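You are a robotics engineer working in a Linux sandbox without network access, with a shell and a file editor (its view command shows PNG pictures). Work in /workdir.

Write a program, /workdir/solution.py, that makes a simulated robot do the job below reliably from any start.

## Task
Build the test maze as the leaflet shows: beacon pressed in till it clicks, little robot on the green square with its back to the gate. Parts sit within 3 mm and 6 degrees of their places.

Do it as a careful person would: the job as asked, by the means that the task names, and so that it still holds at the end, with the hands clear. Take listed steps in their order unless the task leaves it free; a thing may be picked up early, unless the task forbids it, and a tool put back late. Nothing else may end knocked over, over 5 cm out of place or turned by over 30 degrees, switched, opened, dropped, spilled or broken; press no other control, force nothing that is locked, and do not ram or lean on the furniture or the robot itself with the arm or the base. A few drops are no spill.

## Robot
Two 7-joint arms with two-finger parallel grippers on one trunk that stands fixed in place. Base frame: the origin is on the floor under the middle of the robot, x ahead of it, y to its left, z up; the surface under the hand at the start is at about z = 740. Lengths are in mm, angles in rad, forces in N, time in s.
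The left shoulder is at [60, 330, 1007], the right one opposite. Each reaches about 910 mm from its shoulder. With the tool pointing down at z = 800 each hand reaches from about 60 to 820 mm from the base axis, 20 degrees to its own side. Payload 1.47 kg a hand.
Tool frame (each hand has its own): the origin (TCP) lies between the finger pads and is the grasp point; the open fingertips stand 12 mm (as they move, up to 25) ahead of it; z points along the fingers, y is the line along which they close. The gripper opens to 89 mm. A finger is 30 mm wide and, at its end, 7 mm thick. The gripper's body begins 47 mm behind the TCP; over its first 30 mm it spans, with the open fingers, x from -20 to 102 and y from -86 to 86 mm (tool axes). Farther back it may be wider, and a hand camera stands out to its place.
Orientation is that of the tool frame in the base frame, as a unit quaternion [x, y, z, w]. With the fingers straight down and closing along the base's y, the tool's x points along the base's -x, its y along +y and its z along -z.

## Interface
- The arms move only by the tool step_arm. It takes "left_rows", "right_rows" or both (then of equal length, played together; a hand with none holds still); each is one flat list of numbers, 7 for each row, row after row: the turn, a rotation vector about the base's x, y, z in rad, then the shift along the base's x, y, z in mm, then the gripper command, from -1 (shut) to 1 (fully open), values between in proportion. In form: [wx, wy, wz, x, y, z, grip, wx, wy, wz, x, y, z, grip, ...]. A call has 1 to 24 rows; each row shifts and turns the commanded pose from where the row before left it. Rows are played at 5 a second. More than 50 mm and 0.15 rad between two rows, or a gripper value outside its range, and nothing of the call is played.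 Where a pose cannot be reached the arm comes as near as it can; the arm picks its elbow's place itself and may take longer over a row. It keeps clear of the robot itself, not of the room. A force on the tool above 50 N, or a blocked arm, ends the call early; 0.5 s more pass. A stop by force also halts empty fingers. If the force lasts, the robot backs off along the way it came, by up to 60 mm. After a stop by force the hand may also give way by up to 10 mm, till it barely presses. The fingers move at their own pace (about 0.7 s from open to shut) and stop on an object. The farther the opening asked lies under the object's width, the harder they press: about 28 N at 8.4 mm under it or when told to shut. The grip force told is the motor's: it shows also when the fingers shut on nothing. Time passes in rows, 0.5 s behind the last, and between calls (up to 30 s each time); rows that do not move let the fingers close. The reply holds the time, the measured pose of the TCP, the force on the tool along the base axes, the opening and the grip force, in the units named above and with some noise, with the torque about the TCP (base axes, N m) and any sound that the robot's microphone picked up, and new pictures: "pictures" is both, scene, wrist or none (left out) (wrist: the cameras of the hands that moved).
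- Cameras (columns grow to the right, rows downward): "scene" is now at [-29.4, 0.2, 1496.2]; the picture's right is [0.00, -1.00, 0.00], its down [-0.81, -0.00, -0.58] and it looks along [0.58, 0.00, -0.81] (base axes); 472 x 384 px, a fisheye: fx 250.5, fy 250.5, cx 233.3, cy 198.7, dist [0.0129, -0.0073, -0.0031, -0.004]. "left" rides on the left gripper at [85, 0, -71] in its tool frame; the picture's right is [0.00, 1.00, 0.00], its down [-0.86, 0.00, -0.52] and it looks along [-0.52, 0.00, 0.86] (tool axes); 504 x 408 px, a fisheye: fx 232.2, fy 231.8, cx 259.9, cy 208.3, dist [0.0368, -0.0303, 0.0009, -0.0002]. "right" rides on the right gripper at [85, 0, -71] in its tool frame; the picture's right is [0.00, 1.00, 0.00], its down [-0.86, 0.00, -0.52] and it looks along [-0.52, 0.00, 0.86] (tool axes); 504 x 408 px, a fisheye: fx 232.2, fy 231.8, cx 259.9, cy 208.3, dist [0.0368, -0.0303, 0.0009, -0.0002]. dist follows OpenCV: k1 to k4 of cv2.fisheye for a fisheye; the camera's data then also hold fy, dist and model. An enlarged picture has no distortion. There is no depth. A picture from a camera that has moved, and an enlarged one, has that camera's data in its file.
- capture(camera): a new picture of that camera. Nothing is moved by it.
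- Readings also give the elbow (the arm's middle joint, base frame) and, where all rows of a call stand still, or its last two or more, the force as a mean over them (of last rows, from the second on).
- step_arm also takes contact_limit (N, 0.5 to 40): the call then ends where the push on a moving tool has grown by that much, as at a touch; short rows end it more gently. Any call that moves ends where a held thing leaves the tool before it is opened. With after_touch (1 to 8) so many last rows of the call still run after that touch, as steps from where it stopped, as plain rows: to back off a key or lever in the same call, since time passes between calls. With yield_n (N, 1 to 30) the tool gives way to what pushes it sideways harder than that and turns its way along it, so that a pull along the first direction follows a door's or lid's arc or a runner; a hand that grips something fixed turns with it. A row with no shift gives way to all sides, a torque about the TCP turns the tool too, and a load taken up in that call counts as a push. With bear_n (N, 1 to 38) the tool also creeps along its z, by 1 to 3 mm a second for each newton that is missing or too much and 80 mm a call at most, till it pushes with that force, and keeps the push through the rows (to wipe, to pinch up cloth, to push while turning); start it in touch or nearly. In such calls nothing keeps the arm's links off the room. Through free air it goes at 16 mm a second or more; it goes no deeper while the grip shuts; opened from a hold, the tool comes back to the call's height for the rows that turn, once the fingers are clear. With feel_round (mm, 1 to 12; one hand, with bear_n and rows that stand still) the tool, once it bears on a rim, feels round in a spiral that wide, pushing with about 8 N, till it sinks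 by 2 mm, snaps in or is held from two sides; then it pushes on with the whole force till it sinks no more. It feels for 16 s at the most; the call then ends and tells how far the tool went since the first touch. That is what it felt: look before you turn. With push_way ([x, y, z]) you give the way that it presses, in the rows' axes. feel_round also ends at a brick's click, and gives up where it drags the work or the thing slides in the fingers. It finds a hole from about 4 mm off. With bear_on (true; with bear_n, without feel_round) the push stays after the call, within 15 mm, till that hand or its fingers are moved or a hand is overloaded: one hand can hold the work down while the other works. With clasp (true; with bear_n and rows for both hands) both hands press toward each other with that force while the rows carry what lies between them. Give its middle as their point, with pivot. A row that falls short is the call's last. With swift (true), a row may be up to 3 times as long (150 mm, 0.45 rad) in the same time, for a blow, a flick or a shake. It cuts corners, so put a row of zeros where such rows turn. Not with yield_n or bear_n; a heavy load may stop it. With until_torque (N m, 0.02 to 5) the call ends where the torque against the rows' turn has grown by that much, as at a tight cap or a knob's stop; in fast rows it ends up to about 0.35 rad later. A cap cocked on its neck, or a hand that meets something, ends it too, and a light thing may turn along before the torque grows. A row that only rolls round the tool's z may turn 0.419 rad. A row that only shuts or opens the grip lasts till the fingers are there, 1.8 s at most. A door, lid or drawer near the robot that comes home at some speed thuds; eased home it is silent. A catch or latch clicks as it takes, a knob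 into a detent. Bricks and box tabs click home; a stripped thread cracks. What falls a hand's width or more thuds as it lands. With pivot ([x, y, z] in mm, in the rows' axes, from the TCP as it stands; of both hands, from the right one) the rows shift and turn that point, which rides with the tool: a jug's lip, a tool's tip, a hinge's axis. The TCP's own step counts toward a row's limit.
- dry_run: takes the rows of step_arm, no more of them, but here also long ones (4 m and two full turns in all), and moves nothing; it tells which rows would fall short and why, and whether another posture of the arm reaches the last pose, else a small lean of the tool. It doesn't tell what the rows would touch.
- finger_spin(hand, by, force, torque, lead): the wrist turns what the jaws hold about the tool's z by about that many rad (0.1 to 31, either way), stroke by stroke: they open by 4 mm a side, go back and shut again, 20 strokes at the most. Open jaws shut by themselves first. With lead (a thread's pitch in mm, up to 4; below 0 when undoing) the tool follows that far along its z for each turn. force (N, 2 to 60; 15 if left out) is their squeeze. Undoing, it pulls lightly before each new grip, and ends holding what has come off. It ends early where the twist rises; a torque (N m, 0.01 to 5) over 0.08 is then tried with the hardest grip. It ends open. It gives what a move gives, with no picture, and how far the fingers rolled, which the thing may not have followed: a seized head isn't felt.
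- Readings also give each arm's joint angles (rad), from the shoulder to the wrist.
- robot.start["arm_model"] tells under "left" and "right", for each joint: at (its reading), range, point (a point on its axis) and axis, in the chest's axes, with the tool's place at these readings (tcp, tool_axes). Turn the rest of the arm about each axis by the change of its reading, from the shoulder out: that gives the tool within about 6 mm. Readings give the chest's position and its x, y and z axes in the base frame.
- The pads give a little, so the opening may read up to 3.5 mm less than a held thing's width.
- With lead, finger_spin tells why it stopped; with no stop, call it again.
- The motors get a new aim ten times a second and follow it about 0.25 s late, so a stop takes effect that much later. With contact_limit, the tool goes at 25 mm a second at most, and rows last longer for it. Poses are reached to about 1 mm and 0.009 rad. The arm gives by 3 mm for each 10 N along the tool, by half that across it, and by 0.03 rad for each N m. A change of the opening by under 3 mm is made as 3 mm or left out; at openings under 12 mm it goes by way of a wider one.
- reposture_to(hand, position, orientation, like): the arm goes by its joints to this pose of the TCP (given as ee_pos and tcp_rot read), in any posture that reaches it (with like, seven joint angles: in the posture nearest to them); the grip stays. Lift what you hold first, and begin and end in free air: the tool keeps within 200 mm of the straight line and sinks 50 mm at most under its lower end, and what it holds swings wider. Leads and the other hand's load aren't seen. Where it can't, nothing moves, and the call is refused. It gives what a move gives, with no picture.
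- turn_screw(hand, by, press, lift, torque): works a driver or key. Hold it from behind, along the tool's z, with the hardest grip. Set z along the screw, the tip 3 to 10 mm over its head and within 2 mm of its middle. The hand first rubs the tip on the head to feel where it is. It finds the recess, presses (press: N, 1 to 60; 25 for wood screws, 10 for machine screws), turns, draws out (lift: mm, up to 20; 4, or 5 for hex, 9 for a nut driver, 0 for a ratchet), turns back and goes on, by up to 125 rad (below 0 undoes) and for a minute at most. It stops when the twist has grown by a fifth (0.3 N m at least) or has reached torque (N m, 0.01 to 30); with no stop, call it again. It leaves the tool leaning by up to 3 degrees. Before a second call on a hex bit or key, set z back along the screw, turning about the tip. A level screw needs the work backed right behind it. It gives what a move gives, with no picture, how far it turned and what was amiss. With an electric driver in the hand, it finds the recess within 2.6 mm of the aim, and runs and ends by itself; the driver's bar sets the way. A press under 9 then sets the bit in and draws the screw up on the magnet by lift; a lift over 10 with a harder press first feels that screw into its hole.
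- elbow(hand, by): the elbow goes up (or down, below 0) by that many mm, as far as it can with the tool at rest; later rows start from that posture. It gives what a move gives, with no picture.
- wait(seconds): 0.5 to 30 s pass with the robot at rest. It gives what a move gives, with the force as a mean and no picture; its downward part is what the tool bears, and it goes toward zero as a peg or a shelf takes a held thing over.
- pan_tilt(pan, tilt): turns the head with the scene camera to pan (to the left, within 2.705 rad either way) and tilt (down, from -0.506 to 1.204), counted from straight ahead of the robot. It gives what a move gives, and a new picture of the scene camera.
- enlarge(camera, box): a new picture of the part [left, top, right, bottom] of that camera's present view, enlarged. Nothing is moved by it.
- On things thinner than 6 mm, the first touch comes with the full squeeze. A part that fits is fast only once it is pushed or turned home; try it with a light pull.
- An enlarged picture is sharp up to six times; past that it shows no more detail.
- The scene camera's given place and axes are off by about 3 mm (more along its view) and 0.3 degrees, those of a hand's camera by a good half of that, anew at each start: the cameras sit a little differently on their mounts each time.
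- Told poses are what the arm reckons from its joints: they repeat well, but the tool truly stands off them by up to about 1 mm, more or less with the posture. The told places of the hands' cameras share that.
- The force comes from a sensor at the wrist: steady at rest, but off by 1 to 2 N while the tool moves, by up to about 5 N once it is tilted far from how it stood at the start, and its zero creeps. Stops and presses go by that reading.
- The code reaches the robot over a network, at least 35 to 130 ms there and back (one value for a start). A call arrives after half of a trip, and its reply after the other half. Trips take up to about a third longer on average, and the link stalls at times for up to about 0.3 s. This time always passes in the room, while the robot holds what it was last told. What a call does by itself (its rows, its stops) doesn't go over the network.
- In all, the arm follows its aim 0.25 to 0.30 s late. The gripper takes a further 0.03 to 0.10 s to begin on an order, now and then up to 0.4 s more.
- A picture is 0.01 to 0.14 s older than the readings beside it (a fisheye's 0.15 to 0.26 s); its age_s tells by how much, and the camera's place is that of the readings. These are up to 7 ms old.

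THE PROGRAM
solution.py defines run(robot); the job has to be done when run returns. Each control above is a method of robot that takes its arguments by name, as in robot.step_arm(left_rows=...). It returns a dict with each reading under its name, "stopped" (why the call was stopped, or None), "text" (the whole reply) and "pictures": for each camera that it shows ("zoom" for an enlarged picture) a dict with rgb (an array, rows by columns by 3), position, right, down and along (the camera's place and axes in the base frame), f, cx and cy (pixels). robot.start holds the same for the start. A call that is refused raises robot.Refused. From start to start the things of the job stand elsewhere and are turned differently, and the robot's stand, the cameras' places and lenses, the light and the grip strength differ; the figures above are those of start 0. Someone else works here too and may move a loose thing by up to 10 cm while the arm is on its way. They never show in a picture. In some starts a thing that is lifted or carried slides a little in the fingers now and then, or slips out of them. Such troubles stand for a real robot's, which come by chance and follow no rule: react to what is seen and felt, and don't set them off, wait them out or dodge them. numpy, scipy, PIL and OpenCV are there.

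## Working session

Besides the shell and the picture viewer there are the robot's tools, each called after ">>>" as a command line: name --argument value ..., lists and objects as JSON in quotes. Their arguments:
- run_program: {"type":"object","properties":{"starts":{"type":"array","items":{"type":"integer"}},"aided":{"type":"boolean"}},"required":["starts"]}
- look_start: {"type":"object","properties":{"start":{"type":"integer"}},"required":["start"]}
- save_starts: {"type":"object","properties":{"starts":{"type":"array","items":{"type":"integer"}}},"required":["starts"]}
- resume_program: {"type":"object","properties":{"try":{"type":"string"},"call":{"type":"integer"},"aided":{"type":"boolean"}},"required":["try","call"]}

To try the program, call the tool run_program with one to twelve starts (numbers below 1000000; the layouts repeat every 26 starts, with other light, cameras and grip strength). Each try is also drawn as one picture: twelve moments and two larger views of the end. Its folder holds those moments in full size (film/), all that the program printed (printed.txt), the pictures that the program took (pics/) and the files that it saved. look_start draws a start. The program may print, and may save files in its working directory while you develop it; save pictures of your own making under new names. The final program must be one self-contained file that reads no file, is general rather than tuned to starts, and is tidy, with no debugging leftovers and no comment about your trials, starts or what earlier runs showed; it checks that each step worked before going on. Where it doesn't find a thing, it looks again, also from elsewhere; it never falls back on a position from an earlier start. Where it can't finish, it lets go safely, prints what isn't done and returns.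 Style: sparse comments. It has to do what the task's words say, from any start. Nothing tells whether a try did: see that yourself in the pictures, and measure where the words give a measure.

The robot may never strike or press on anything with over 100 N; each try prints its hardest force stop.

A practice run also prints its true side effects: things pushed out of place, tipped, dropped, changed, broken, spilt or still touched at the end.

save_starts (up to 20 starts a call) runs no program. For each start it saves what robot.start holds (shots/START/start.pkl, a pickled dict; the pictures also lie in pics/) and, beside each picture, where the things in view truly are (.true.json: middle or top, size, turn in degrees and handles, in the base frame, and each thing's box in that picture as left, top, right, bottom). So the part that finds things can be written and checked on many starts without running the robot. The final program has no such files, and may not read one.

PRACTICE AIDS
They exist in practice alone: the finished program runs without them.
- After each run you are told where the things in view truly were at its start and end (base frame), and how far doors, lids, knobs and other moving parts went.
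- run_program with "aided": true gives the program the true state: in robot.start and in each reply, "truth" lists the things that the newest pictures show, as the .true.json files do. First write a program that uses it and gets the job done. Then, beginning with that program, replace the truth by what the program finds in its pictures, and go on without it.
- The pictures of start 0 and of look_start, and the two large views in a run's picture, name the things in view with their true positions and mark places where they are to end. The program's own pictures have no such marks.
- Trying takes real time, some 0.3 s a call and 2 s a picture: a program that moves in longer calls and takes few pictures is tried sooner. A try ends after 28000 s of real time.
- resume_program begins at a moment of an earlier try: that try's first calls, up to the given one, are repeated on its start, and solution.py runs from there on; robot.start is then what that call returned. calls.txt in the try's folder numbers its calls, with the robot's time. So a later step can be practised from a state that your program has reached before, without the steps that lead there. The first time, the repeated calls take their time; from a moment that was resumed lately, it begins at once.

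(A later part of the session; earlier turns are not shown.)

```bash
cd /workdir && wc -l src/*.py dev/*.py && cat src/10_geometry.py src/20_shapes.py
```

```text
   105 src/10_geometry.py
   295 src/20_shapes.py
   351 src/30_vision.py
   150 src/40_arm.py
   301 src/45_scene.py
   150 src/50_rig.py
   321 src/60_plan.py
   530 src/70_job.py
    13 dev/ba.py
    16 dev/ba2.py
    15 dev/ba3.py
    37 dev/base.py
    19 dev/c12.py
    17 dev/c13.py
    16 dev/c14.py
    22 dev/close.py
    10 dev/d1.py
     6 dev/d2.py
    31 dev/debug.py
    21 dev/detect.py
    11 dev/ed.py
    20 dev/hand1.py
    38 dev/hand2.py
    99 dev/lib.py
     1 dev/model.py
    16 dev/mont.py
    41 dev/pfit.py
     6 dev/pfit2.py
    26 dev/plan1.py
    36 dev/t1.py
    49 dev/t2.py
    38 dev/t3.py
    12 dev/t4.py
    28 dev/t5.py
    42 dev/tri.py
    30 dev/util.py
    34 dev/wrap.py
    12 dev/x1.py
  2965 total
"""Builds the test maze from its leaflet: posts, beacon, walls, little robot, gate."""
import itertools

import cv2
import numpy as np
from scipy.spatial import ConvexHull
from scipy.spatial.transform import Rotation

X, Y, Z = np.eye(3)
HANDS = ('left', 'right')
RNG = np.random.default_rng(0)


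# ---------------------------------------------------------------- frames

def frame(p=(0, 0, 0), R=None):
    """A 4 x 4 pose, or a stack of them."""
    p = np.asarray(p, float)
    R = np.eye(3) if R is None else np.asarray(R)
    T = np.zeros(np.broadcast_shapes(p.shape[:-1], R.shape[:-2]) + (4, 4))
    T[..., :3, :3], T[..., :3, 3], T[..., 3, 3] = R, p, 1
    return T


def rotation(vector):
    vector = np.asarray(vector, float)
    return Rotation.from_rotvec(vector.reshape(-1, 3)).as_matrix().reshape(vector.shape + (3,))


def turn(axis, degrees):
    return frame(R=rotation(np.radians(degrees)[..., None] * axis))


def rotvec(R):
    return Rotation.from_matrix(R.reshape(-1, 3, 3)).as_rotvec().reshape(R.shape[:-1])


def inverse(T):
    R = np.swapaxes(T[..., :3, :3], -1, -2)
    return frame(-(R @ T[..., :3, 3:])[..., 0], R)


def apply(T, points):
    return points @ np.swapaxes(T[..., :3, :3], -1, -2) + T[..., None, :3, 3]


def shifted(T, vector):
    return frame(vector) @ T


def nudged(T, steps, about):
    """T shifted by steps[..., :3] and turned by steps[..., 3:] about a point."""
    R = rotation(steps[..., 3:])
    return frame(about + steps[..., :3] - R @ about, R) @ T


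def difference(A, B):
    """The shift and the rotation vector that take pose B to pose A."""
    return A[..., :3, 3] - B[..., :3, 3], rotvec(A[..., :3, :3] @ np.swapaxes(B[..., :3, :3], -1, -2))


def apart(A, B):
    """About how far, in mm, two poses put a thing of a part's size apart."""
    shift, twist = difference(A, B)
    return norm(shift) + 40 * norm(twist)


def norm(v):
    return np.linalg.norm(v, axis=-1)


def unit(v):
    return v / (norm(v)[..., None] + 1e-12)


def ramp(value, low, high):
    return np.clip((value - low) / (high - low), 0, 1)


def combinations(*values):
    return np.array(list(itertools.product(*values)), float)


def heading(T):
    return np.degrees(np.arctan2(T[1, 0], T[0, 0]))


def lean(T):
    return np.degrees(np.arccos(np.clip(T[..., 2, 2], -1, 1)))


def levelled(T):
    return frame(T[:3, 3]) @ turn(Z, heading(T))


def pointing_down(position, yaw):
    return frame(position) @ turn(Z, yaw) @ turn(Y, 180)


def around(point, radius, height):
    """Points that bound an upright cylinder about a point."""
    angles = np.arange(8) * np.pi / 4
    return point + np.array([(radius * np.cos(a), radius * np.sin(a), z) for a in angles for z in span(height)])


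# ---------------------------------------------------------------- shapes

GREY, RED, GREEN, YELLOW, ORANGE, BLUE, WOOD, DARK, PLAIN = range(9)
PITCH, SLAB, HEIGHT, PEG = 84.0, 15.0, 36.0, 10.0


class Solid:
    """A convex piece with one colour, and perhaps another on top."""

    def __init__(self, points, colour, top=None):
        self.points = np.array(points, float)
        planes = ConvexHull(self.points).equations
        self.planes = planes[np.unique(planes.round(4) + 0.0, axis=0, return_index=True)[1]]
        on = abs(self.planes[:, :3] @ self.points.T + self.planes[:, 3:]) < 1e-4
        self.faces, self.edges = [], []
        for plane, mask in zip(self.planes, on):
            normal, corners = plane[:3], self.points[mask]
            spokes = corners - corners.mean(0)
            order = np.argsort(np.arctan2(np.cross(spokes[0], spokes) @ normal, spokes @ spokes[0]))
            self.faces.append((corners[order], normal, top if top is not None and normal[2] > 0.99 else colour))
        for i, j in itertools.combinations(range(len(on)), 2):
            ends = self.points[on[i] & on[j]]
            if len(ends) >= 2:
                along = ends @ np.cross(self.planes[i, :3], self.planes[j, :3])
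                self.edges.append((ends[[along.argmin(), along.argmax()]], self.planes[i, :3], self.planes[j, :3]))


def ring(x, y, z):
    return [(a, b, z) for a in x for b in y]


def block(x, y, z, colour, top=None):
    return Solid(ring(x, y, z[0]) + ring(x, y, z[1]), colour, top)


def prism(outline, z, colour):
    return Solid([(x, y, h) for x, y in outline for h in z], colour)


def lathe(profile, colour, T=np.eye(4), sides=20):
    angles = np.arange(sides) * 2 * np.pi / sides
    points = [(r * np.cos(a), r * np.sin(a), z) for r, z in profile for a in angles]
    return Solid(apply(T, np.array(points)), colour)


def span(half, middle=0.0):
    return middle - half, middle + half


def boxes_of(*extents):
    """Boxes, given by their x, y and z ranges, as poses and half sizes."""
    extents = np.sort(np.array(extents, float), -1)
    return frame(extents.mean(-1)), (extents[..., 1] - extents[..., 0]) / 2


class Shape:
    """Convex solids, sampled along their edges and over their faces, and boxes that bound them."""

    def __init__(self, solids, extents, spacing=2.0):
        self.solids = solids
        self.boxes, self.halves = boxes_of(*extents)
        self.corners = np.vstack([s.points for s in solids])
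        self.middle = (self.corners.min(0) + self.corners.max(0)) / 2
        self.radius = norm(self.corners - self.middle).max()
        count = max(len(s.planes) for s in solids)
        self.planes = np.array([s.planes[np.arange(count) % len(s.planes)] for s in solids])
        edges, spots = [], []
        for solid in solids:
            for (a, b), left, right in solid.edges:
                n = max(1, round(norm(b - a) / spacing))
                for t in (np.arange(n) + 0.5) / n:
                    edges.append([*(a + t * (b - a)), *unit(b - a), *left, *right, norm(b - a) / n])
            for corners, normal, colour in solid.faces:
                if colour < DARK:
                    spots += [[*p, *normal, area, colour] for p, area in face_spots(corners, normal, 2 * spacing)]
        edges, spots = np.array(edges), np.array(spots).reshape(-1, 8)
        self.edges = edges[~self.inside(edges[:, :3] + 0.03 * unit(edges[:, 6:9] + edges[:, 9:12]))]
        self.spots = spots[~self.inside(spots[:, :3] + 0.03 * spots[:, 3:6])]

    def inside(self, points):
        inside = np.zeros(len(points), bool)
        for solid in self.solids:
            inside |= (points @ solid.planes[:, :3].T + solid.planes[:, 3]).max(1) < -0.005
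        return inside


def face_spots(corners, normal, spacing):
    sides = np.roll(corners, -1, 0) - corners
    u = unit(sides[norm(sides).argmax()])
    axes = np.array([u, np.cross(normal, u)])
    flat = (corners - corners[0]) @ axes.T
    low, size = flat.min(0), np.ptp(flat, axis=0)
    counts = np.maximum(1, np.round(size / spacing)).astype(int)
    grid = (np.indices(counts).reshape(2, -1).T + 0.5) / counts * size + low
    points = corners[0] + grid @ axes
    keep = (np.cross(sides, points[:, None] - corners) @ normal).min(1) > -1e-6
    return [(p, size.prod() / counts.prod()) for p in points[keep]]


def post_solids(x=0.0, y=0.0, peg=True):
    solids = [block(span(4.5, x), span(4.5, y), (0, 35), GREY, RED)]
    for a, b in itertools.product((-1, 1), repeat=2):
        wide = (x + 2.4 * a, x + 8 * a), (y + 2.4 * b, y + 8 * b)
        narrow = (x + 3.5 * a, x + 8 * a), (y + 3.5 * b, y + 8 * b)
        solids.append(Solid(ring(*wide, 0) + ring(*wide, 34.8) + ring(*narrow, HEIGHT), GREY))
    if peg:
        solids.append(Solid(ring(span(5), span(5), 0) + ring(span(5), span(5), -8.5)
                            + ring(span(3.5), span(3.5), -PEG), GREY))
    return solids


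def wall_shape(side, top):
    solids = [block(span(33.4), span(5), (0, HEIGHT), side, top)]
    for a in (-1, 1):
        solids.append(Solid(ring((33.4 * a, 37 * a), span(2), 35.4) + ring((33.4 * a, 37 * a), span(2), 3)
                            + ring((33.4 * a, 35.5 * a), span(1), 0), side))
    return Shape(solids, [(span(33.4), span(5), (0, HEIGHT)), (span(37), span(2), (0, HEIGHT))])


def beacon_shape():
    return Shape([lathe([(12, 0), (12, 46.8), (11.3, 47.5)], YELLOW),
                  lathe([(9.4, 47.5), (9.4, 55.3), (7.2, 60.2), (3.7, 62.2)], ORANGE),
                  lathe([(4.8, 0), (4.8, -7.3), (3, -9.8)], DARK, sides=12)],
                 [(span(12), span(12), (0, 47.5)), (span(9), span(9), (47.5, 62)), (span(5), span(5), (-PEG, 0))])


def robot_shape():
    plate = [(x, y * s) for x, y in ((-25.5, 16), (13.7, 16), (25.5, 8)) for s in (-1, 1)]
    solids = [block((-21.5, 8.2), span(11.8), (5, 51.2), BLUE), prism(plate, (3.4, 5), BLUE),
              block((-19.7, -8.2), span(4), (51.2, 52), GREY),
              prism([(-8.2, -10.3), (-8.2, 10.3), (6.4, 0)], (51.2, 52), GREY)]
    for s in (-1, 1):
        solids.append(lathe([(11, -2.3), (11, 2.3)], DARK, frame((-8.5, 19.7 * s, 11)) @ turn(X, 90), 16))
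        solids.append(block(span(3, 17.5), span(2.3, 6.6 * s), (5, 9), DARK))
    return Shape(solids, [((-21.7, 8.3), span(12), (0, 52)), (span(11, -8.5), span(22.5), (0, 22)),
                          (span(25.5), span(16), (0, 9))])


def node(row, column):
    """A grid point in the board's frame; rows count from the gate's side, columns from the left."""
    return np.array([(row - 1.5) * PITCH, (2 - column) * PITCH, 0])


def slot(a, b):
    return frame((node(*a) + node(*b)) / 2) @ turn(Z, 90 * (a[0] == b[0]))


NODES = list(itertools.product(range(4), range(5)))
HOLES = [n for n in NODES if 0 < n[0] < 3 and 0 < n[1] < 4]
LINKS = [(a, b) for a in NODES for b in ((a[0] + 1, a[1]), (a[0], a[1] + 1)) if b in NODES]
INNER = [link for link in LINKS if link[0] in HOLES or link[1] in HOLES]
GATEWAY = ((0, 0), (0, 1))
START, SOCKET = node(0.5, 0.5), node(2.5, 0.5)


def board_shape():
    solids = [block(span(144), span(186), (-SLAB, 0), DARK)]
    extents = [(span(144), span(186), (-SLAB, 0))]
    for s in (-1, 1):
        extents += [(span(11), (186 * s, 206 * s), (-SLAB, 3 - SLAB)), (span(5), span(5, 196 * s), (-SLAB, 6 - SLAB))]
        solids.append(block(*extents[-2], PLAIN))
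    for n in NODES:
        x, y, _ = node(*n)
        if n in HOLES:
            solids.append(block(span(5.3, x), span(5.3, y), (0, 0.02), DARK))
        else:
            solids += post_solids(x, y, peg=False)
            extents.append((span(8, x), span(8, y), (0, HEIGHT)))
    for a, b in LINKS:
        if (a, b) not in INNER + [GATEWAY]:
            x, y, _ = slot(a, b)[:3, 3]
            halves = (5, 33.4) if a[0] == b[0] else (33.4, 5)
            extents.append((span(halves[0], x), span(halves[1], y), (0, HEIGHT)))
            solids.append(block(*extents[-1], GREY, RED))
    for (x, y, _), half, z, colour in ((START, 31, 0.02, GREEN), (SOCKET, 31, 0.02, YELLOW),
                                       (SOCKET, 15, 0.06, DARK), (SOCKET, 5.3, 0.1, DARK)):
        solids.append(block(span(half, x), span(half, y), (z - 0.02, z), colour))
    return Shape(solids, extents, spacing=4.0)


def leaflet_shape():
    """A sheet on a wedge; z runs up the sheet. Only its margin has a sure colour."""
    shape = Shape([Solid([(x, y, z) for x, z in ((0, 0), (0, 297), (4, -2), (133, 74)) for y in span(210)], GREY)],
                  [((0, 133), span(210), (-3, 297))], spacing=4.0)
    _, y, z, facing = shape.spots[:, :4].T
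    shape.spots = shape.spots[(facing < -0.99) & ((abs(y) > 196) | (z < 10))]
    shape.edges = shape.edges[shape.edges[:, 0] < 0.1]
    return shape


def plain_shape(extent, colour, spacing, extents=None):
    return Shape([block(*extent, colour)], extents or [extent], spacing)


SHAPES = {
    'post': Shape(post_solids(), [(span(8), span(8), (0, HEIGHT)), (span(5), span(5), (-PEG, 0))]),
    'wall': wall_shape(GREY, RED),
    'gate': wall_shape(GREEN, GREEN),
    'beacon': beacon_shape(),
    'robot': robot_shape(),
    'board': board_shape(),
    'post holder': plain_shape((span(100), span(50), (0, 16)), WOOD, 6),
    'wall holder': plain_shape((span(139), span(44), (0, 8)), WOOD, 6,
                               [(span(139), span(44), (0, 8)), (span(133), span(30), (0, 14))]),
    'leaflet': leaflet_shape(),
}
PARTS = {'post': 6, 'wall': 6, 'gate': 1, 'beacon': 1, 'robot': 1}
SYMMETRY = {'post': 4, 'wall': 2, 'gate': 2, 'beacon': 180, 'robot': 1}


def twins(kind, pose):
    """The poses in which a part looks the same."""
    return pose @ turn(Z, np.arange(SYMMETRY[kind]) * 360 / SYMMETRY[kind])


def nearest_twin(kind, pose, other):
    poses = twins(kind, pose)
    return poses[norm(difference(poses, other)[1]).argmin()]


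def misfit(kind, pose, place):
    """How far a part is from a place, in mm and in degrees."""
    pose, middle = nearest_twin(kind, pose, place), SHAPES[kind].middle[None]
    return norm(apply(pose, middle) - apply(place, middle))[0], np.degrees(norm(difference(pose, place)[1]))


class Thing:
    def __init__(self, kind, pose, shape=None):
        self.kind, self.pose, self.shape = kind, pose, shape or SHAPES[kind]
        self.goal, self.misses = None, []
        self.score, self.quality = 0.0, 0.0

    @property
    def middle(self):
        return apply(self.pose, self.shape.middle[None])[0]

    def __str__(self):
        return f'{self.kind} at {self.middle.round().astype(int).tolist()}'


def boxes_in(things):
    if not things:
        return np.zeros((0, 4, 4)), np.zeros((0, 3))
    return (np.concatenate([t.pose @ t.shape.boxes for t in things]),
            np.concatenate([t.shape.halves for t in things]))


def clearance(boxes, halves, others, cap=10.0, sweep=(0, 0, 0)):
    """The gap, up to cap, between each set of boxes and some things, all along a straight sweep."""
    least = np.full(len(boxes), cap)
    if not len(boxes):
        return least
    fixed, sizes = boxes_in(others)
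    halves, sweep = np.broadcast_to(halves, boxes.shape[:-2] + (3,)), np.broadcast_to(sweep, (len(boxes), 3))
    extent, fixed_extent = ((abs(b[..., :3, :3]) @ h[..., None])[..., 0] for b, h in ((boxes, halves), (fixed, sizes)))
    low = boxes[..., :3, 3] - extent - cap + np.minimum(sweep, 0)[:, None]
    high = boxes[..., :3, 3] + extent + cap + np.maximum(sweep, 0)[:, None]
    fixed_low, fixed_high = fixed[:, :3, 3] - fixed_extent, fixed[:, :3, 3] + fixed_extent
    for j in np.flatnonzero(((low.min((0, 1)) < fixed_high) & (high.max((0, 1)) > fixed_low)).all(1)):
        n, k = np.nonzero(((low < fixed_high[j]) & (high > fixed_low[j])).all(2) & (least > -6)[:, None])
        A, way = inverse(fixed[j]) @ boxes[n, k], sweep[n] @ fixed[j, :3, :3]
        gaps = separation(A, halves[n, k], sizes[j], way, np.eye(3))
        close = gaps < cap
        n, k, A, way = n[close], k[close], A[close], way[close]
        own = np.swapaxes(A[:, :3, :3], 1, 2)
        edges = np.concatenate([np.broadcast_to(np.eye(3), own.shape), unit(way)[:, None]], 1)
        axes = np.concatenate([own, np.cross(own[:, :, None], edges[:, None]).reshape(-1, 12, 3)], 1)
        np.minimum.at(least, n, np.maximum(gaps[close], separation(A, halves[n, k], sizes[j], way, axes)))
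    return least


def separation(boxes, halves, size, sweep, axes):
    """The widest gap along any of the axes between swept boxes and a box about the origin."""
    usable, axes = norm(axes) > 0.05, unit(axes)
    reach = (abs(axes @ boxes[:, :3, :3]) @ halves[..., None])[..., 0] + abs(axes) @ size
    apart, way = (axes @ boxes[:, :3, 3:])[..., 0], (axes @ sweep[..., None])[..., 0]
    return np.where(usable, np.maximum(apart + np.minimum(way, 0), -apart - np.maximum(way, 0)) - reach, -1e9).max(1)


def part_clearance(kind, poses, others, **options):
    return clearance(poses[:, None] @ SHAPES[kind].boxes, SHAPES[kind].halves, others, **options)


def distance(points, things):
    """How far each point is from the nearest of some things."""
    least = np.full(points.shape[:-1], 1e4)
    for box, half in zip(*boxes_in(things)):
        least = np.minimum(least, norm(np.maximum(abs((points - box[:3, 3]) @ box[:3, :3]) - half, 0)))
    return least


def bottoms(boxes, halves):
    return boxes[..., 2, 3] - (abs(boxes[..., 2, :3]) * halves).sum(-1)
```

```bash
cd /workdir && cat src/30_vision.py src/40_arm.py
```

```text
# ---------------------------------------------------------------- pictures

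def blur(image, sigma):
    return cv2.GaussianBlur(image, (0, 0), sigma)


def grown(mask, pixels):
    return cv2.dilate(mask, cv2.getStructuringElement(cv2.MORPH_ELLIPSE, (2 * pixels + 1,) * 2))


def sample(image, uv):
    uv = uv.astype(np.float32)
    return cv2.remap(image, uv[..., 0], uv[..., 1], cv2.INTER_LINEAR, borderMode=cv2.BORDER_REPLICATE)


def colour_maps(image):
    """How well each pixel fits each colour, in a picture balanced so that the table is neutral."""
    hue, saturation, value = cv2.split(cv2.cvtColor(image + np.float32(0.01), cv2.COLOR_RGB2HSV))
    hue = np.where(hue > 300, hue - 360, hue)

    def band(a, b, c, d):
        return np.minimum(ramp(hue, a, b), ramp(hue, d, c))

    lit = ramp(value, 0.05, 0.09)
    maps = [band(-20, 5, 70, 95) * ramp(saturation, 0.05, 0.14) * ramp(saturation, 0.52, 0.42),
            band(-30, -18, 13, 19) * ramp(saturation, 0.33, 0.48),
            band(72, 88, 150, 175) * ramp(saturation, 0.22, 0.35),
            band(36, 41, 58, 68) * ramp(saturation, 0.5, 0.7),
            band(11, 16, 28, 34) * ramp(saturation, 0.72, 0.84),
            band(185, 200, 240, 260) * ramp(saturation, 0.2, 0.38),
            band(18, 24, 40, 46) * ramp(saturation, 0.38, 0.48) * ramp(saturation, 0.92, 0.8)]
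    return np.dstack([m * lit for m in maps] + [ramp(value, 0.3, 0.2)]).astype(np.float32)


class View:
    """A pinhole picture. `known` marks, colour by colour, what things already found account for."""

    def __init__(self, image, pose, focal, centre, valid=None, known=None):
        self.image, self.pose, self.focal, self.centre = image, pose, focal, np.array(centre, float)
        self.size = np.array(image.shape[1::-1])
        self.valid = np.ones(image.shape[:2], np.float32) if valid is None else valid
        self.known = np.zeros(image.shape[:2] + (PLAIN + 1,), np.uint8) if known is None else known
        self.hand, self.floor = [], None

    @property
    def eye(self):
        return self.pose[:3, 3]

    @property
    def matrix(self):
        K = np.array([[self.focal, 0, self.centre[0]], [0, self.focal, self.centre[1]], [0, 0, 1]])
        return K @ inverse(self.pose)[:3]

    def project(self, points):
        p = points @ self.matrix[:, :3].T + self.matrix[:, 3]
        return p[..., :2] / np.maximum(p[..., 2:], 1)

    def rays(self, uv):
        xy = (np.asarray(uv, float) - self.centre) / self.focal
        return np.concatenate([xy, np.ones_like(xy[..., :1])], -1) @ self.pose[:3, :3].T

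    def on_level(self, uv, z):
        rays = self.rays(uv)
        return self.eye + rays * (z - self.eye[2]) / np.minimum(rays[..., 2:], -0.05)

    def grain(self, point):
        """Millimetres to the pixel at a point."""
        return max((point - self.eye) @ self.pose[:3, 2], 1) / self.focal

    def shows(self, points, margin=0):
        uv = self.project(points)
        inside = ((uv >= margin) & (uv <= self.size - 1 - margin)).all(-1)
        u, v = np.moveaxis(np.clip(uv, 0, self.size - 1).astype(int), -1, 0)
        return inside & (self.valid[v, u] > 0.5)

    def patch(self, point, radius, grain):
        """The surroundings of a point at about that many millimetres to the pixel."""
        own = self.grain(point)
        stretch = norm(point - self.eye) / (own * self.focal)
        middle, reach = self.project(point), 1.15 * radius * stretch / own + 3
        low = np.clip(middle - reach, 0, self.size).astype(int)
        high = np.clip(middle + reach, 0, self.size).astype(int)
        scale = min(1.0, own / grain)
        if ((high - low) * scale).min() < 6:
            return None

        def cut(image):
            image = np.ascontiguousarray(image[low[1]:high[1], low[0]:high[0]])
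            layers = [cv2.resize(c, None, fx=scale, fy=scale, interpolation=cv2.INTER_AREA) for c in cv2.split(image)]
            return cv2.merge(layers)

        patch = View(cut(self.image), self.pose, self.focal * scale, (self.centre - low + 0.5) * scale - 0.5,
                     cut(self.valid), cut(self.known))
        patch.hand, patch.floor = self.hand, self.floor
        return patch

    def ahead(self, corners):
        """The part of a polygon that lies in front of the camera."""
        depths = (corners - self.eye) @ self.pose[:3, 2] - 15
        if depths.min() > 0:
            return corners
        kept = []
        for a, b, s, t in zip(corners, np.roll(corners, -1, 0), depths, np.roll(depths, -1)):
            kept += [a] * int(s > 0) + ([a + (b - a) * s / (s - t)] if s * t < 0 else [])
        return np.array(kept)

    def mark(self, things, margin=1.5):
        """Notes which colours these things put where."""
        for thing in things:
            layers = {}
            for solid in thing.shape.solids:
                for corners, normal, colour in solid.faces:
                    corners = self.ahead(apply(thing.pose, corners))
                    if len(corners) and (self.eye - corners[0]) @ thing.pose[:3, :3] @ normal > 0:
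                        colour = PLAIN if thing.kind == 'leaflet' else colour
                        layers.setdefault(colour, []).append(np.clip(self.project(corners), -3e4, 3e4))
            pixels = int(np.clip(round(margin / self.grain(thing.middle)), 1, 12))
            for colour, outlines in layers.items():
                points = np.vstack(outlines)
                low = np.clip(points.min(0) - pixels - 1, 0, self.size).astype(int)
                high = np.clip(points.max(0) + pixels + 2, 0, self.size).astype(int)
                if (high > low).all():
                    layer = np.zeros((high - low)[::-1], np.uint8)
                    for outline in outlines:
                        cv2.fillConvexPoly(layer, np.round((outline - low) * 8).astype(np.int32), 255, shift=3)
                    self.known[low[1]:high[1], low[0]:high[0], colour] |= grown(layer, pixels)
        known = self.known[::4, ::4]
        ground = (known[..., DARK] > 0) & (known.sum(2) == 255) & (self.valid[::4, ::4] > 0.5)
        if ground.sum() > 50:
            self.floor = np.percentile(self.image[::4, ::4][ground].mean(1), 80)

    def evidence(self):
        """Per colour: +1 where it shows unexplained, 0 where a known thing may hide it, else -1.

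        Two more layers hold the strength and the doubled direction of unexplained edges."""
        image = blur(self.image, 0.7)
        colours, known = colour_maps(image), self.known.astype(np.float32) / 255
        unsure = 0.0
        if self.floor:
            unsure = known[..., DARK] * colours[..., GREY] * ramp(image.mean(2) / self.floor, 1.7, 1.3)
            colours[..., GREY] -= unsure
        explained = np.maximum((colours * known[..., :PLAIN])[..., :WOOD].max(2), known[..., PLAIN])
        explained = np.maximum(explained, known[..., GREY] * (1 - colours[..., RED:WOOD].max(2)))
        fresh = colours[..., :DARK] * (1 - known[..., :DARK]) * (1 - known[..., PLAIN:])
        faces = fresh - (1 - colours[..., :DARK]) * (1 - explained[..., None])
        faces[..., GREY] = np.minimum(faces[..., GREY] + 0.7 * unsure, fresh[..., GREY])
        root = np.sqrt(image)
        gx, gy = cv2.Sobel(root, -1, 1, 0) / 8, cv2.Sobel(root, -1, 0, 1) / 8
        xx, yy, xy = (gx * gx).mean(2), (gy * gy).mean(2), (gx * gy).mean(2)
        gain = 1 / (np.maximum(xx + yy, 0.5 * grown(xx + yy, 1)) + 0.012 ** 2) * (1 - explained)
        edges = np.dstack([(xx - yy) * gain, 2 * xy * gain])
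        return np.dstack([faces, edges]) * self.valid[..., None]


def mosaic(tiles, level, xs, ys, grain):
    """Pictures from one place, joined into one that looks straight down."""
    eye = tiles[0].eye
    pose = frame(eye, np.array([-Y, -X, -Z]).T)
    size = int((ys[1] - ys[0]) / grain), int((xs[1] - xs[0]) / grain)
    whole = View(np.zeros(size[::-1] + (3,), np.float32), pose, (eye[2] - level) / grain,
                 ((ys[1] - eye[1]) / grain, (xs[1] - eye[0]) / grain))
    total = np.zeros(size[::-1], np.float32)
    for tile in tiles:
        warp = whole.matrix[:, :3] @ np.linalg.inv(tile.matrix[:, :3])
        u, v = (np.minimum(np.arange(n), np.arange(n)[::-1]).astype(np.float32) for n in tile.size)
        weight = cv2.warpPerspective(np.outer(v, u) * (tile.focal / 1000) ** 3, warp, size).astype(np.float32)
        whole.image += cv2.warpPerspective(tile.image, warp, size) * weight[..., None]
        total += weight
    whole.image /= total[..., None] + 1e-9
    whole.valid = cv2.erode((total > 0).astype(np.float32), np.ones((9, 9)))
    whole.hand = tiles[0].hand
    return whole


# ---------------------------------------------------------------- fitting shapes to pictures

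def blocked(points, eye, planes, slack):
    """Which points convex solids, grown by slack, hide from the eye."""
    if not len(planes) or not len(points):
        return np.zeros(len(points), bool)
    normals = planes[..., :3].reshape(-1, 3).T.astype(np.float32)
    start = (points.astype(np.float32) @ normals).reshape(len(points), *planes.shape[:2]) + planes[..., 3] - slack
    end = planes[..., :3] @ eye + planes[..., 3] - slack
    with np.errstate(divide='ignore', invalid='ignore'):
        t = start / (start - end)
    enter = np.where(start > 0, np.where(end < 0, t, 2), 0).max(2)
    leave = np.where((start <= 0) & (end > 0), t, 1).min(2)
    return (enter < leave).any(1)


def box_planes(boxes, halves):
    normals = np.concatenate([boxes[:, :3, :3], -boxes[:, :3, :3]], 2).transpose(0, 2, 1)
    offsets = -(normals @ boxes[:, :3, 3:])[..., 0] - np.tile(halves, 2)
    return np.concatenate([normals, offsets[..., None]], 2)


def in_sight(shape, pose, points, view, others):
    """Which of a shape's points are seen, past itself, the hand and other things."""
    world = apply(pose, points)
    seen = view.shows(world, 3)
    boxes, halves = boxes_in(list(others) + view.hand)
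    middle = apply(pose, shape.middle[None])[0]
    line = view.eye - middle
    along = np.clip((boxes[:, :3, 3] - middle) @ line / (line @ line), 0, 1)
    near = norm(middle + along[:, None] * line - boxes[:, :3, 3]) < shape.radius + norm(halves)
    towards = world[seen] + 2.0 * unit(view.eye - world[seen])
    seen[seen] = ~blocked(towards, view.eye, box_planes(boxes[near], halves[near]), 0.3)
    seen[seen] = ~blocked(points[seen], apply(inverse(pose), view.eye[None])[0], shape.planes, -0.02)
    return seen


def outline(edges, eyes):
    """Which edge samples show as lines from each eye: creases and silhouettes."""
    left, right = (eyes @ edges[:, k:k + 3].T > (edges[:, :3] * edges[:, k:k + 3]).sum(1) for k in (6, 9))
    sharp = (edges[:, 6:9] * edges[:, 9:12]).sum(1) < 0.75
    return (left ^ right) | (left & right & sharp)


def thinned(rows, weights, count):
    """About `count` of the rows, drawn evenly by weight, and the weight each stands for."""
    if len(rows) <= count:
        return rows, weights
    marks = (np.arange(count) + 0.5) / count * weights.sum()
    order = np.argsort((np.arange(len(rows)) * 0.618034) % 1)
    return rows[order[np.searchsorted(np.cumsum(weights[order]), marks)]], np.full(count, weights.sum() / count)


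class Matcher:
    """Rates poses of a shape near a point against some views."""
    COLOUR_WEIGHT = np.array([0.6, 3, 1.5, 1.5, 2.5, 1.5, 1])
    EDGE_WEIGHT = 3.0

    def __init__(self, views, point, radius, grain):
        patches = [view.patch(point, radius, grain) for view in views]
        self.layers = [(p, np.pad(p.evidence(), ((1, 1), (1, 1), (0, 0)))) for p in patches if p is not None]
        self.samples, self.local = [], False

    def choose(self, shape, count, pose=None, others=()):
        """Picks the samples to use; with a pose, those seen at that pose."""
        self.samples, self.local = [], pose is not None
        for view, _ in self.layers:
            spots, edges = shape.spots, shape.edges
            if pose is not None:
                eye = apply(inverse(pose), view.eye[None])
                spots = spots[((eye - spots[:, :3]) * spots[:, 3:6]).sum(1) > 0]
                edges = edges[outline(edges, eye)[0]]
                spots = spots[in_sight(shape, pose, spots[:, :3], view, others)]
                edges = edges[in_sight(shape, pose, edges[:, :3], view, others)]
            weights = spots[:, 6] * self.COLOUR_WEIGHT[spots[:, 7].astype(int)]
            self.samples.append(thinned(spots, weights, count) + thinned(edges, edges[:, 12], count))
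        return self

    def rate(self, poses):
        """The score of each pose, and the most that it could have scored."""
        score, most = np.zeros(len(poses)), np.full(len(poses), 1e-9)
        for (view, maps), (spots, areas, edges, lengths) in zip(self.layers, self.samples):
            M = (view.matrix @ poses).astype(np.float32)
            eyes = apply(inverse(poses), view.eye[None])[:, 0]

            def locate(points):
                p = M[..., :3] @ points.T.astype(np.float32) + M[..., 3:]
                u, v = p[:, 0] / p[:, 2], p[:, 1] / p[:, 2]
                column = np.clip(u + 1.5, 0, maps.shape[1] - 1).astype(np.intp)
                row = np.clip(v + 1.5, 0, maps.shape[0] - 1).astype(np.intp)
                return u, v, (row * maps.shape[1] + column) * maps.shape[2]

            facing = eyes @ spots[:, 3:6].T - (spots[:, :3] * spots[:, 3:6]).sum(1)
            weights = np.maximum(facing / norm(eyes)[:, None], 0) * areas
            score += (maps.take(locate(spots[:, :3])[2] + spots[:, 7].astype(np.intp)) * weights).sum(1)
            most += weights.sum(1)
            u, v, index = locate(edges[:, :3])
            d = M[..., :3] @ edges[:, 3:6].T.astype(np.float32)
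            du, dv = d[:, 0] - u * d[:, 2], d[:, 1] - v * d[:, 2]
            square = du * du + dv * dv + 1e-6
            response = (maps.take(index + DARK) * (dv * dv - du * du) - maps.take(index + DARK + 1) * 2 * du * dv) / square
            weights = outline(edges, eyes) * lengths * np.minimum(np.sqrt(square) / view.focal, 1) * self.EDGE_WEIGHT
            score += (response * weights).sum(1)
            most += weights.sum(1)
        return score, most

    def best(self, poses):
        return poses[self.ranking(poses)]

    def ranking(self, poses):
        score, most = np.hstack([self.rate(poses[i:i + 2000]) for i in range(0, len(poses) + 1, 2000)])
        return np.argsort(-score / most if self.local else -score)

    def climb(self, shape, pose, spread, rounds=5, count=150, axes=np.eye(3)):
        """Cross-entropy search about a pose; spread is in mm and degrees along the given axes."""
        about = apply(pose, shape.middle[None])[0]
        mean, deviation = np.zeros(6), np.array(spread, float) * np.repeat([1, np.pi / 180], 3)
        basis = np.kron(np.eye(2), axes).T
        for _ in range(rounds):
            steps = mean + RNG.standard_normal((count, 6)) * deviation
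            steps[0] = mean
            best = steps[self.ranking(nudged(pose, steps @ basis, about))[:count // 12]]
            mean, deviation = best.mean(0), 0.7 * best.std(0) + 0.25 * deviation
        return nudged(pose, mean @ basis, about)


def edge_offsets(view, points, tangents, reach):
    """How far from each point, across its edge, the picture has one; and how much to trust that."""
    uv = view.project(points)
    along = unit(view.project(points + 0.1 * tangents) - uv)
    across = along[:, ::-1] * (1, -1)
    steps = np.arange(-reach - 1.5, reach + 1.6, 0.5)
    lines = uv[:, None] + steps[:, None] * across[:, None]
    profile = sum(sample(view.smooth, lines + k * along[:, None]) for k in (-1.5, 0, 1.5)) / 3
    slope = norm(profile[:, 2:] - profile[:, :-2]) / np.sqrt(3)
    before, peak, after = slope[:, :-2], slope[:, 1:-1], slope[:, 2:]
    offsets = steps[2:-2] + 0.25 * (before - after) / np.minimum(before - 2 * peak + after, -1e-9)
    strength = peak ** 2 / (peak ** 2 + 0.012 ** 2) * (peak >= before) * (peak > after)
    choice = (strength * np.exp(-0.5 * np.minimum((offsets / (0.6 * reach)) ** 2, 50))).argmax(1)
    rows = np.arange(len(uv))
    return uv, across, np.clip(offsets[rows, choice], -reach, reach), strength[rows, choice]


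def refine(shape, pose, views, others, prior, spread, axes=np.eye(3), about=None, reach=1.5):
    """Fits a shape's edges to the views' edges, held to a prior pose. Gives the pose and the share that fits."""
    if about is None:
        about = apply(prior, shape.middle[None])[0]
    stiffness = np.kron(np.eye(2), axes).T / (np.array(spread) * np.repeat([1, np.pi / 180], 3))[:, None]
    sets = []
    for view in views:
        edges = shape.edges[outline(shape.edges, apply(inverse(pose), view.eye[None]))[0]]
        edges = edges[in_sight(shape, pose, edges[:, :3], view, others)]
        if len(edges) >= 6:
            if not hasattr(view, 'smooth'):
                view.smooth = blur(view.image, 0.8)
            sets.append((view, edges))
    share = 0.0
    for distance in (reach, reach, 0.7 * reach, 0.5 * reach, 0.4, 0.3, 0.3) if sets else ():
        rows, values, fits = [], [], []
        for view, edges in sets:
            points = apply(pose, edges[:, :3])
            grain = view.grain(points.mean(0))
            pixels = max(distance / grain, 1.5)
            uv, across, offset, strength = edge_offsets(view, points, edges[:, 3:6] @ pose[:3, :3].T, round(2 * pixels) / 2)
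            slope = np.stack([((view.project(points + 0.01 * e) - uv) * across).sum(1) * 100 for e in np.eye(3)], 1)
            weight = np.sqrt(strength / (1 + (2.5 * offset / pixels) ** 2)) / max(1.0, 0.25 / grain)
            rows.append(np.hstack([slope, np.cross(points - about, slope)]) * weight[:, None])
            values.append(offset * weight)
            fits.append((abs(offset) < max(0.8, 0.3 / grain)) * (strength > 0.4))
        change = pose @ inverse(prior)
        error = np.r_[apply(change, about[None])[0] - about, rotvec(change[:3, :3])]
        A, b = np.vstack(rows + [stiffness]), np.concatenate(values + [-stiffness @ error])
        pose = nudged(pose, np.linalg.solve(A.T @ A, A.T @ b), about)
        share = np.concatenate(fits).mean()
    return pose, share


# ---------------------------------------------------------------- the arm and the hand

UPPER, FORE, WRIST = np.array([52.5, 0, 293]), np.array([-77.5, 0, 342.5]), np.array([-76, 0, 246.8])
FULL_OPEN = 89.0


def spin(axis, angles):
    c, s = np.cos(angles), np.sin(angles)
    R = np.zeros(np.shape(angles) + (3, 3))
    i, j = (axis + 1) % 3, (axis + 2) % 3
    R[..., axis, axis], R[..., i, i], R[..., j, j], R[..., j, i], R[..., i, j] = 1, c, c, s, -s
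    return R


def wrapped(angles):
    return (angles + np.pi) % (2 * np.pi) - np.pi


class Arm:
    """Kinematics of one arm. The left arm's roll joints count the other way round."""

    def __init__(self, hand, start):
        model = start['arm_model'][hand]
        self.side = 1 if hand == 'left' else -1
        self.signs = np.array([-self.side, 1] * 3 + [-self.side])
        self.shoulder = np.array(model['point'][0]) + start['chest position']
        self.low, self.high = np.array(model['range']).T

    def chain(self, joints):
        """The tool's pose, and each joint's axis and a point on it."""
        q = joints * self.signs
        R, p = np.eye(3), np.broadcast_to(self.shoulder, q.shape[:-1] + (3,))
        axes, points = [], []
        for i, link in enumerate((None, None, UPPER, FORE, None, WRIST, None)):
            axis = 1 if i % 2 else 2
            R = R @ spin(axis, q[..., i])
            axes.append(R[..., axis] * self.signs[i])
            points.append(p)
            if link is not None:
                p = p + R @ link
        return frame(p, R @ spin(2, np.pi)), np.stack(axes, -2), np.stack(points, -2)

    def tool(self, joints):
        return self.chain(joints)[0]

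    def margin(self, joints):
        """How far a posture is from the joints' limits, from stretched and from folded."""
        limits = np.minimum(joints - self.low, self.high - joints).min(-1)
        return np.minimum(limits, np.minimum(joints[..., 3] - 0.42, 2.95 - joints[..., 3]))

    def postures(self, tools):
        """The best posture for each tool pose and its cost, which is infinite out of reach."""
        q7 = np.linspace(-2.85, 2.85, 77)
        R6 = tools[:, None, :3, :3] @ spin(2, -np.pi - q7)
        reach = tools[:, None, :3, 3] - R6 @ WRIST - self.shoulder
        length, pivot = norm(reach), R6[..., 1]
        cosine = (length ** 2 - UPPER @ UPPER - FORE @ FORE) / (2 * norm(UPPER) * norm(FORE))
        q4 = np.arccos(np.clip(cosine, -1, 1)) + np.arctan2(UPPER[0], UPPER[2]) - np.arctan2(FORE[0], FORE[2])
        local = spin(1, -q4) @ UPPER + FORE
        flat = reach - (reach * pivot).sum(-1, keepdims=True) * pivot
        share = local[..., 2] / norm(flat)
        possible = (abs(cosine) < 1) & (abs(share) < 1)
        rest = np.sqrt(np.maximum(1 - share ** 2, 0))
        options, costs = [], []
        for swing in (-1, 1):
            forearm = unit(flat) * share[..., None] + swing * rest[..., None] * np.cross(pivot, unit(flat))
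            across = unit((reach - local[..., 2:] * forearm) * np.sign(local[..., :1]))
            R4 = np.stack([across, np.cross(forearm, across), forearm], -1)
            R3, wrist = R4 @ spin(1, -q4), np.swapaxes(R4, -1, -2) @ R6
            q5 = np.arctan2(-wrist[..., 0, 1], wrist[..., 1, 1])
            q6 = np.arctan2(-wrist[..., 2, 0], wrist[..., 2, 2])
            elbow = R3 @ UPPER
            for flip in (-1, 1):
                q = np.stack([np.arctan2(flip * R3[..., 1, 2], flip * R3[..., 0, 2]),
                              flip * np.arccos(np.clip(R3[..., 2, 2], -1, 1)),
                              np.arctan2(flip * R3[..., 2, 1], -flip * R3[..., 2, 0]),
                              q4, q5, q6, np.broadcast_to(q7, q4.shape)], -1) * self.signs
                margin = self.margin(q)
                cost = (0.12 * q[..., 0] ** 2 + 0.25 * q[..., 2] ** 2 + 0.12 * q[..., 4] ** 2 + 0.03 * q[..., 6] ** 2
                        + 3 * ramp(margin, 0.55, 0.15) ** 2 + 0.8 * ramp(q6, 0.35, -0.3)
                        + 2 * ramp(elbow[..., 2], 150, -100))
                options.append(q)
                costs.append(np.where(possible & (margin > 0.15) & (elbow[..., 2] > -50), cost, np.inf))
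        options, costs = np.concatenate(options, 1), np.concatenate(costs, 1)
        best, rows = costs.argmin(1), np.arange(len(tools))
        return options[rows, best], costs[rows, best]

    def follow(self, joints, tools, steps=8):
        """Where the joints go when the tool moves straight to other poses; and whether it gets there."""
        start = self.tool(joints)
        shift, spin_by = difference(tools, start)
        fine = np.ones(len(joints), bool)
        for share in np.r_[np.arange(1, steps + 1) / steps, 1, 1]:
            aim = frame(start[:, :3, 3] + share * shift, rotation(share * spin_by) @ start[:, :3, :3])
            tool, axes, points = self.chain(joints)
            J = np.concatenate([np.cross(axes, tool[:, None, :3, 3] - points) / 300, axes], -1)
            offset, twist = difference(aim, tool)
            error = np.concatenate([offset / 300, twist], -1)[..., None]
            change = (J @ np.linalg.solve(np.swapaxes(J, 1, 2) @ J + 1e-4 * np.eye(6), error))[..., 0]
            joints = joints + np.clip(change, -0.3, 0.3)
            fine &= self.margin(joints) > 0.1
        return joints, fine & (norm(difference(tools, self.tool(joints))[0]) < 0.5)

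    def spheres(self, joints):
        """Centres and radii of spheres that cover the arm from the elbow to the flange."""
        tool, _, points = self.chain(joints)
        elbow, wrist = points[..., 3, :], points[..., 4, :]
        flange = [tool[..., :3, 3] - back * tool[..., :3, 2] for back in (185, 225, 260)]
        centres = [elbow + share * (wrist - elbow) for share in (0, 0.25, 0.5, 0.75, 1)] + flange
        centres.append((wrist + flange[-1]) / 2)
        return np.stack(centres, -2), np.array([75, 90, 80, 75, 70, 48, 50, 52, 60])


def fingertip(width):
    """How far the fingertips stand ahead of the grasp point."""
    return np.sqrt(55 ** 2 - (width / 2 - 9) ** 2) - 30.04


PAD_LENGTH, PAD_HALF = 38.0, 15.5
HAND_BODY = [(span(23), span(52), (-85, -46)), (span(32), span(52), (-125, -85)), (span(38), span(48), (-170, -125)),
             ((-58, -33), span(18), (-126, -84)), ((72, 103), span(23), (-102, -60)), ((30, 80), span(16), (-130, -84))]


def hand_boxes(width, gap=0.0):
    """Boxes that cover the hand while each finger goes from a width out by a gap; the first two are the pads."""
    near, far = width / 2, min(width / 2 + gap, FULL_OPEN / 2)
    front, back = fingertip(2 * near), fingertip(2 * far)
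    finger = [(span(PAD_HALF), (near, far + 7), (back - PAD_LENGTH, front)),
              (span(9), (near + 7, far + 13.5), (back - 42, front - 7.5)),
              (span(15.5), (near + 2, far + 20), (back - 58, front - 38)),
              (span(7.5), (near + 12, far + 33), (back - 75, front - 50)),
              (span(7.5), (near + 25, max(far + 42, 62)), (back - 100, front - 64))]
    return boxes_of(*[(x, np.multiply(ys, s), z) for x, ys, z in finger for s in (-1, 1)], *HAND_BODY)


class Hand:
    """The parts of the hand that hide things from its camera."""
    kind = 'hand'

    def __init__(self, pose, width):
        self.pose, self.shape = pose, self
        self.boxes, self.halves = (part[:11] for part in hand_boxes(width))
        self.middle = pose[:3, 3]

    @property
    def solids(self):
        extents = self.boxes[:, :3, 3, None] + self.halves[..., None] * (-1, 1)
        return [block(*extent, PLAIN) for extent in extents]
```

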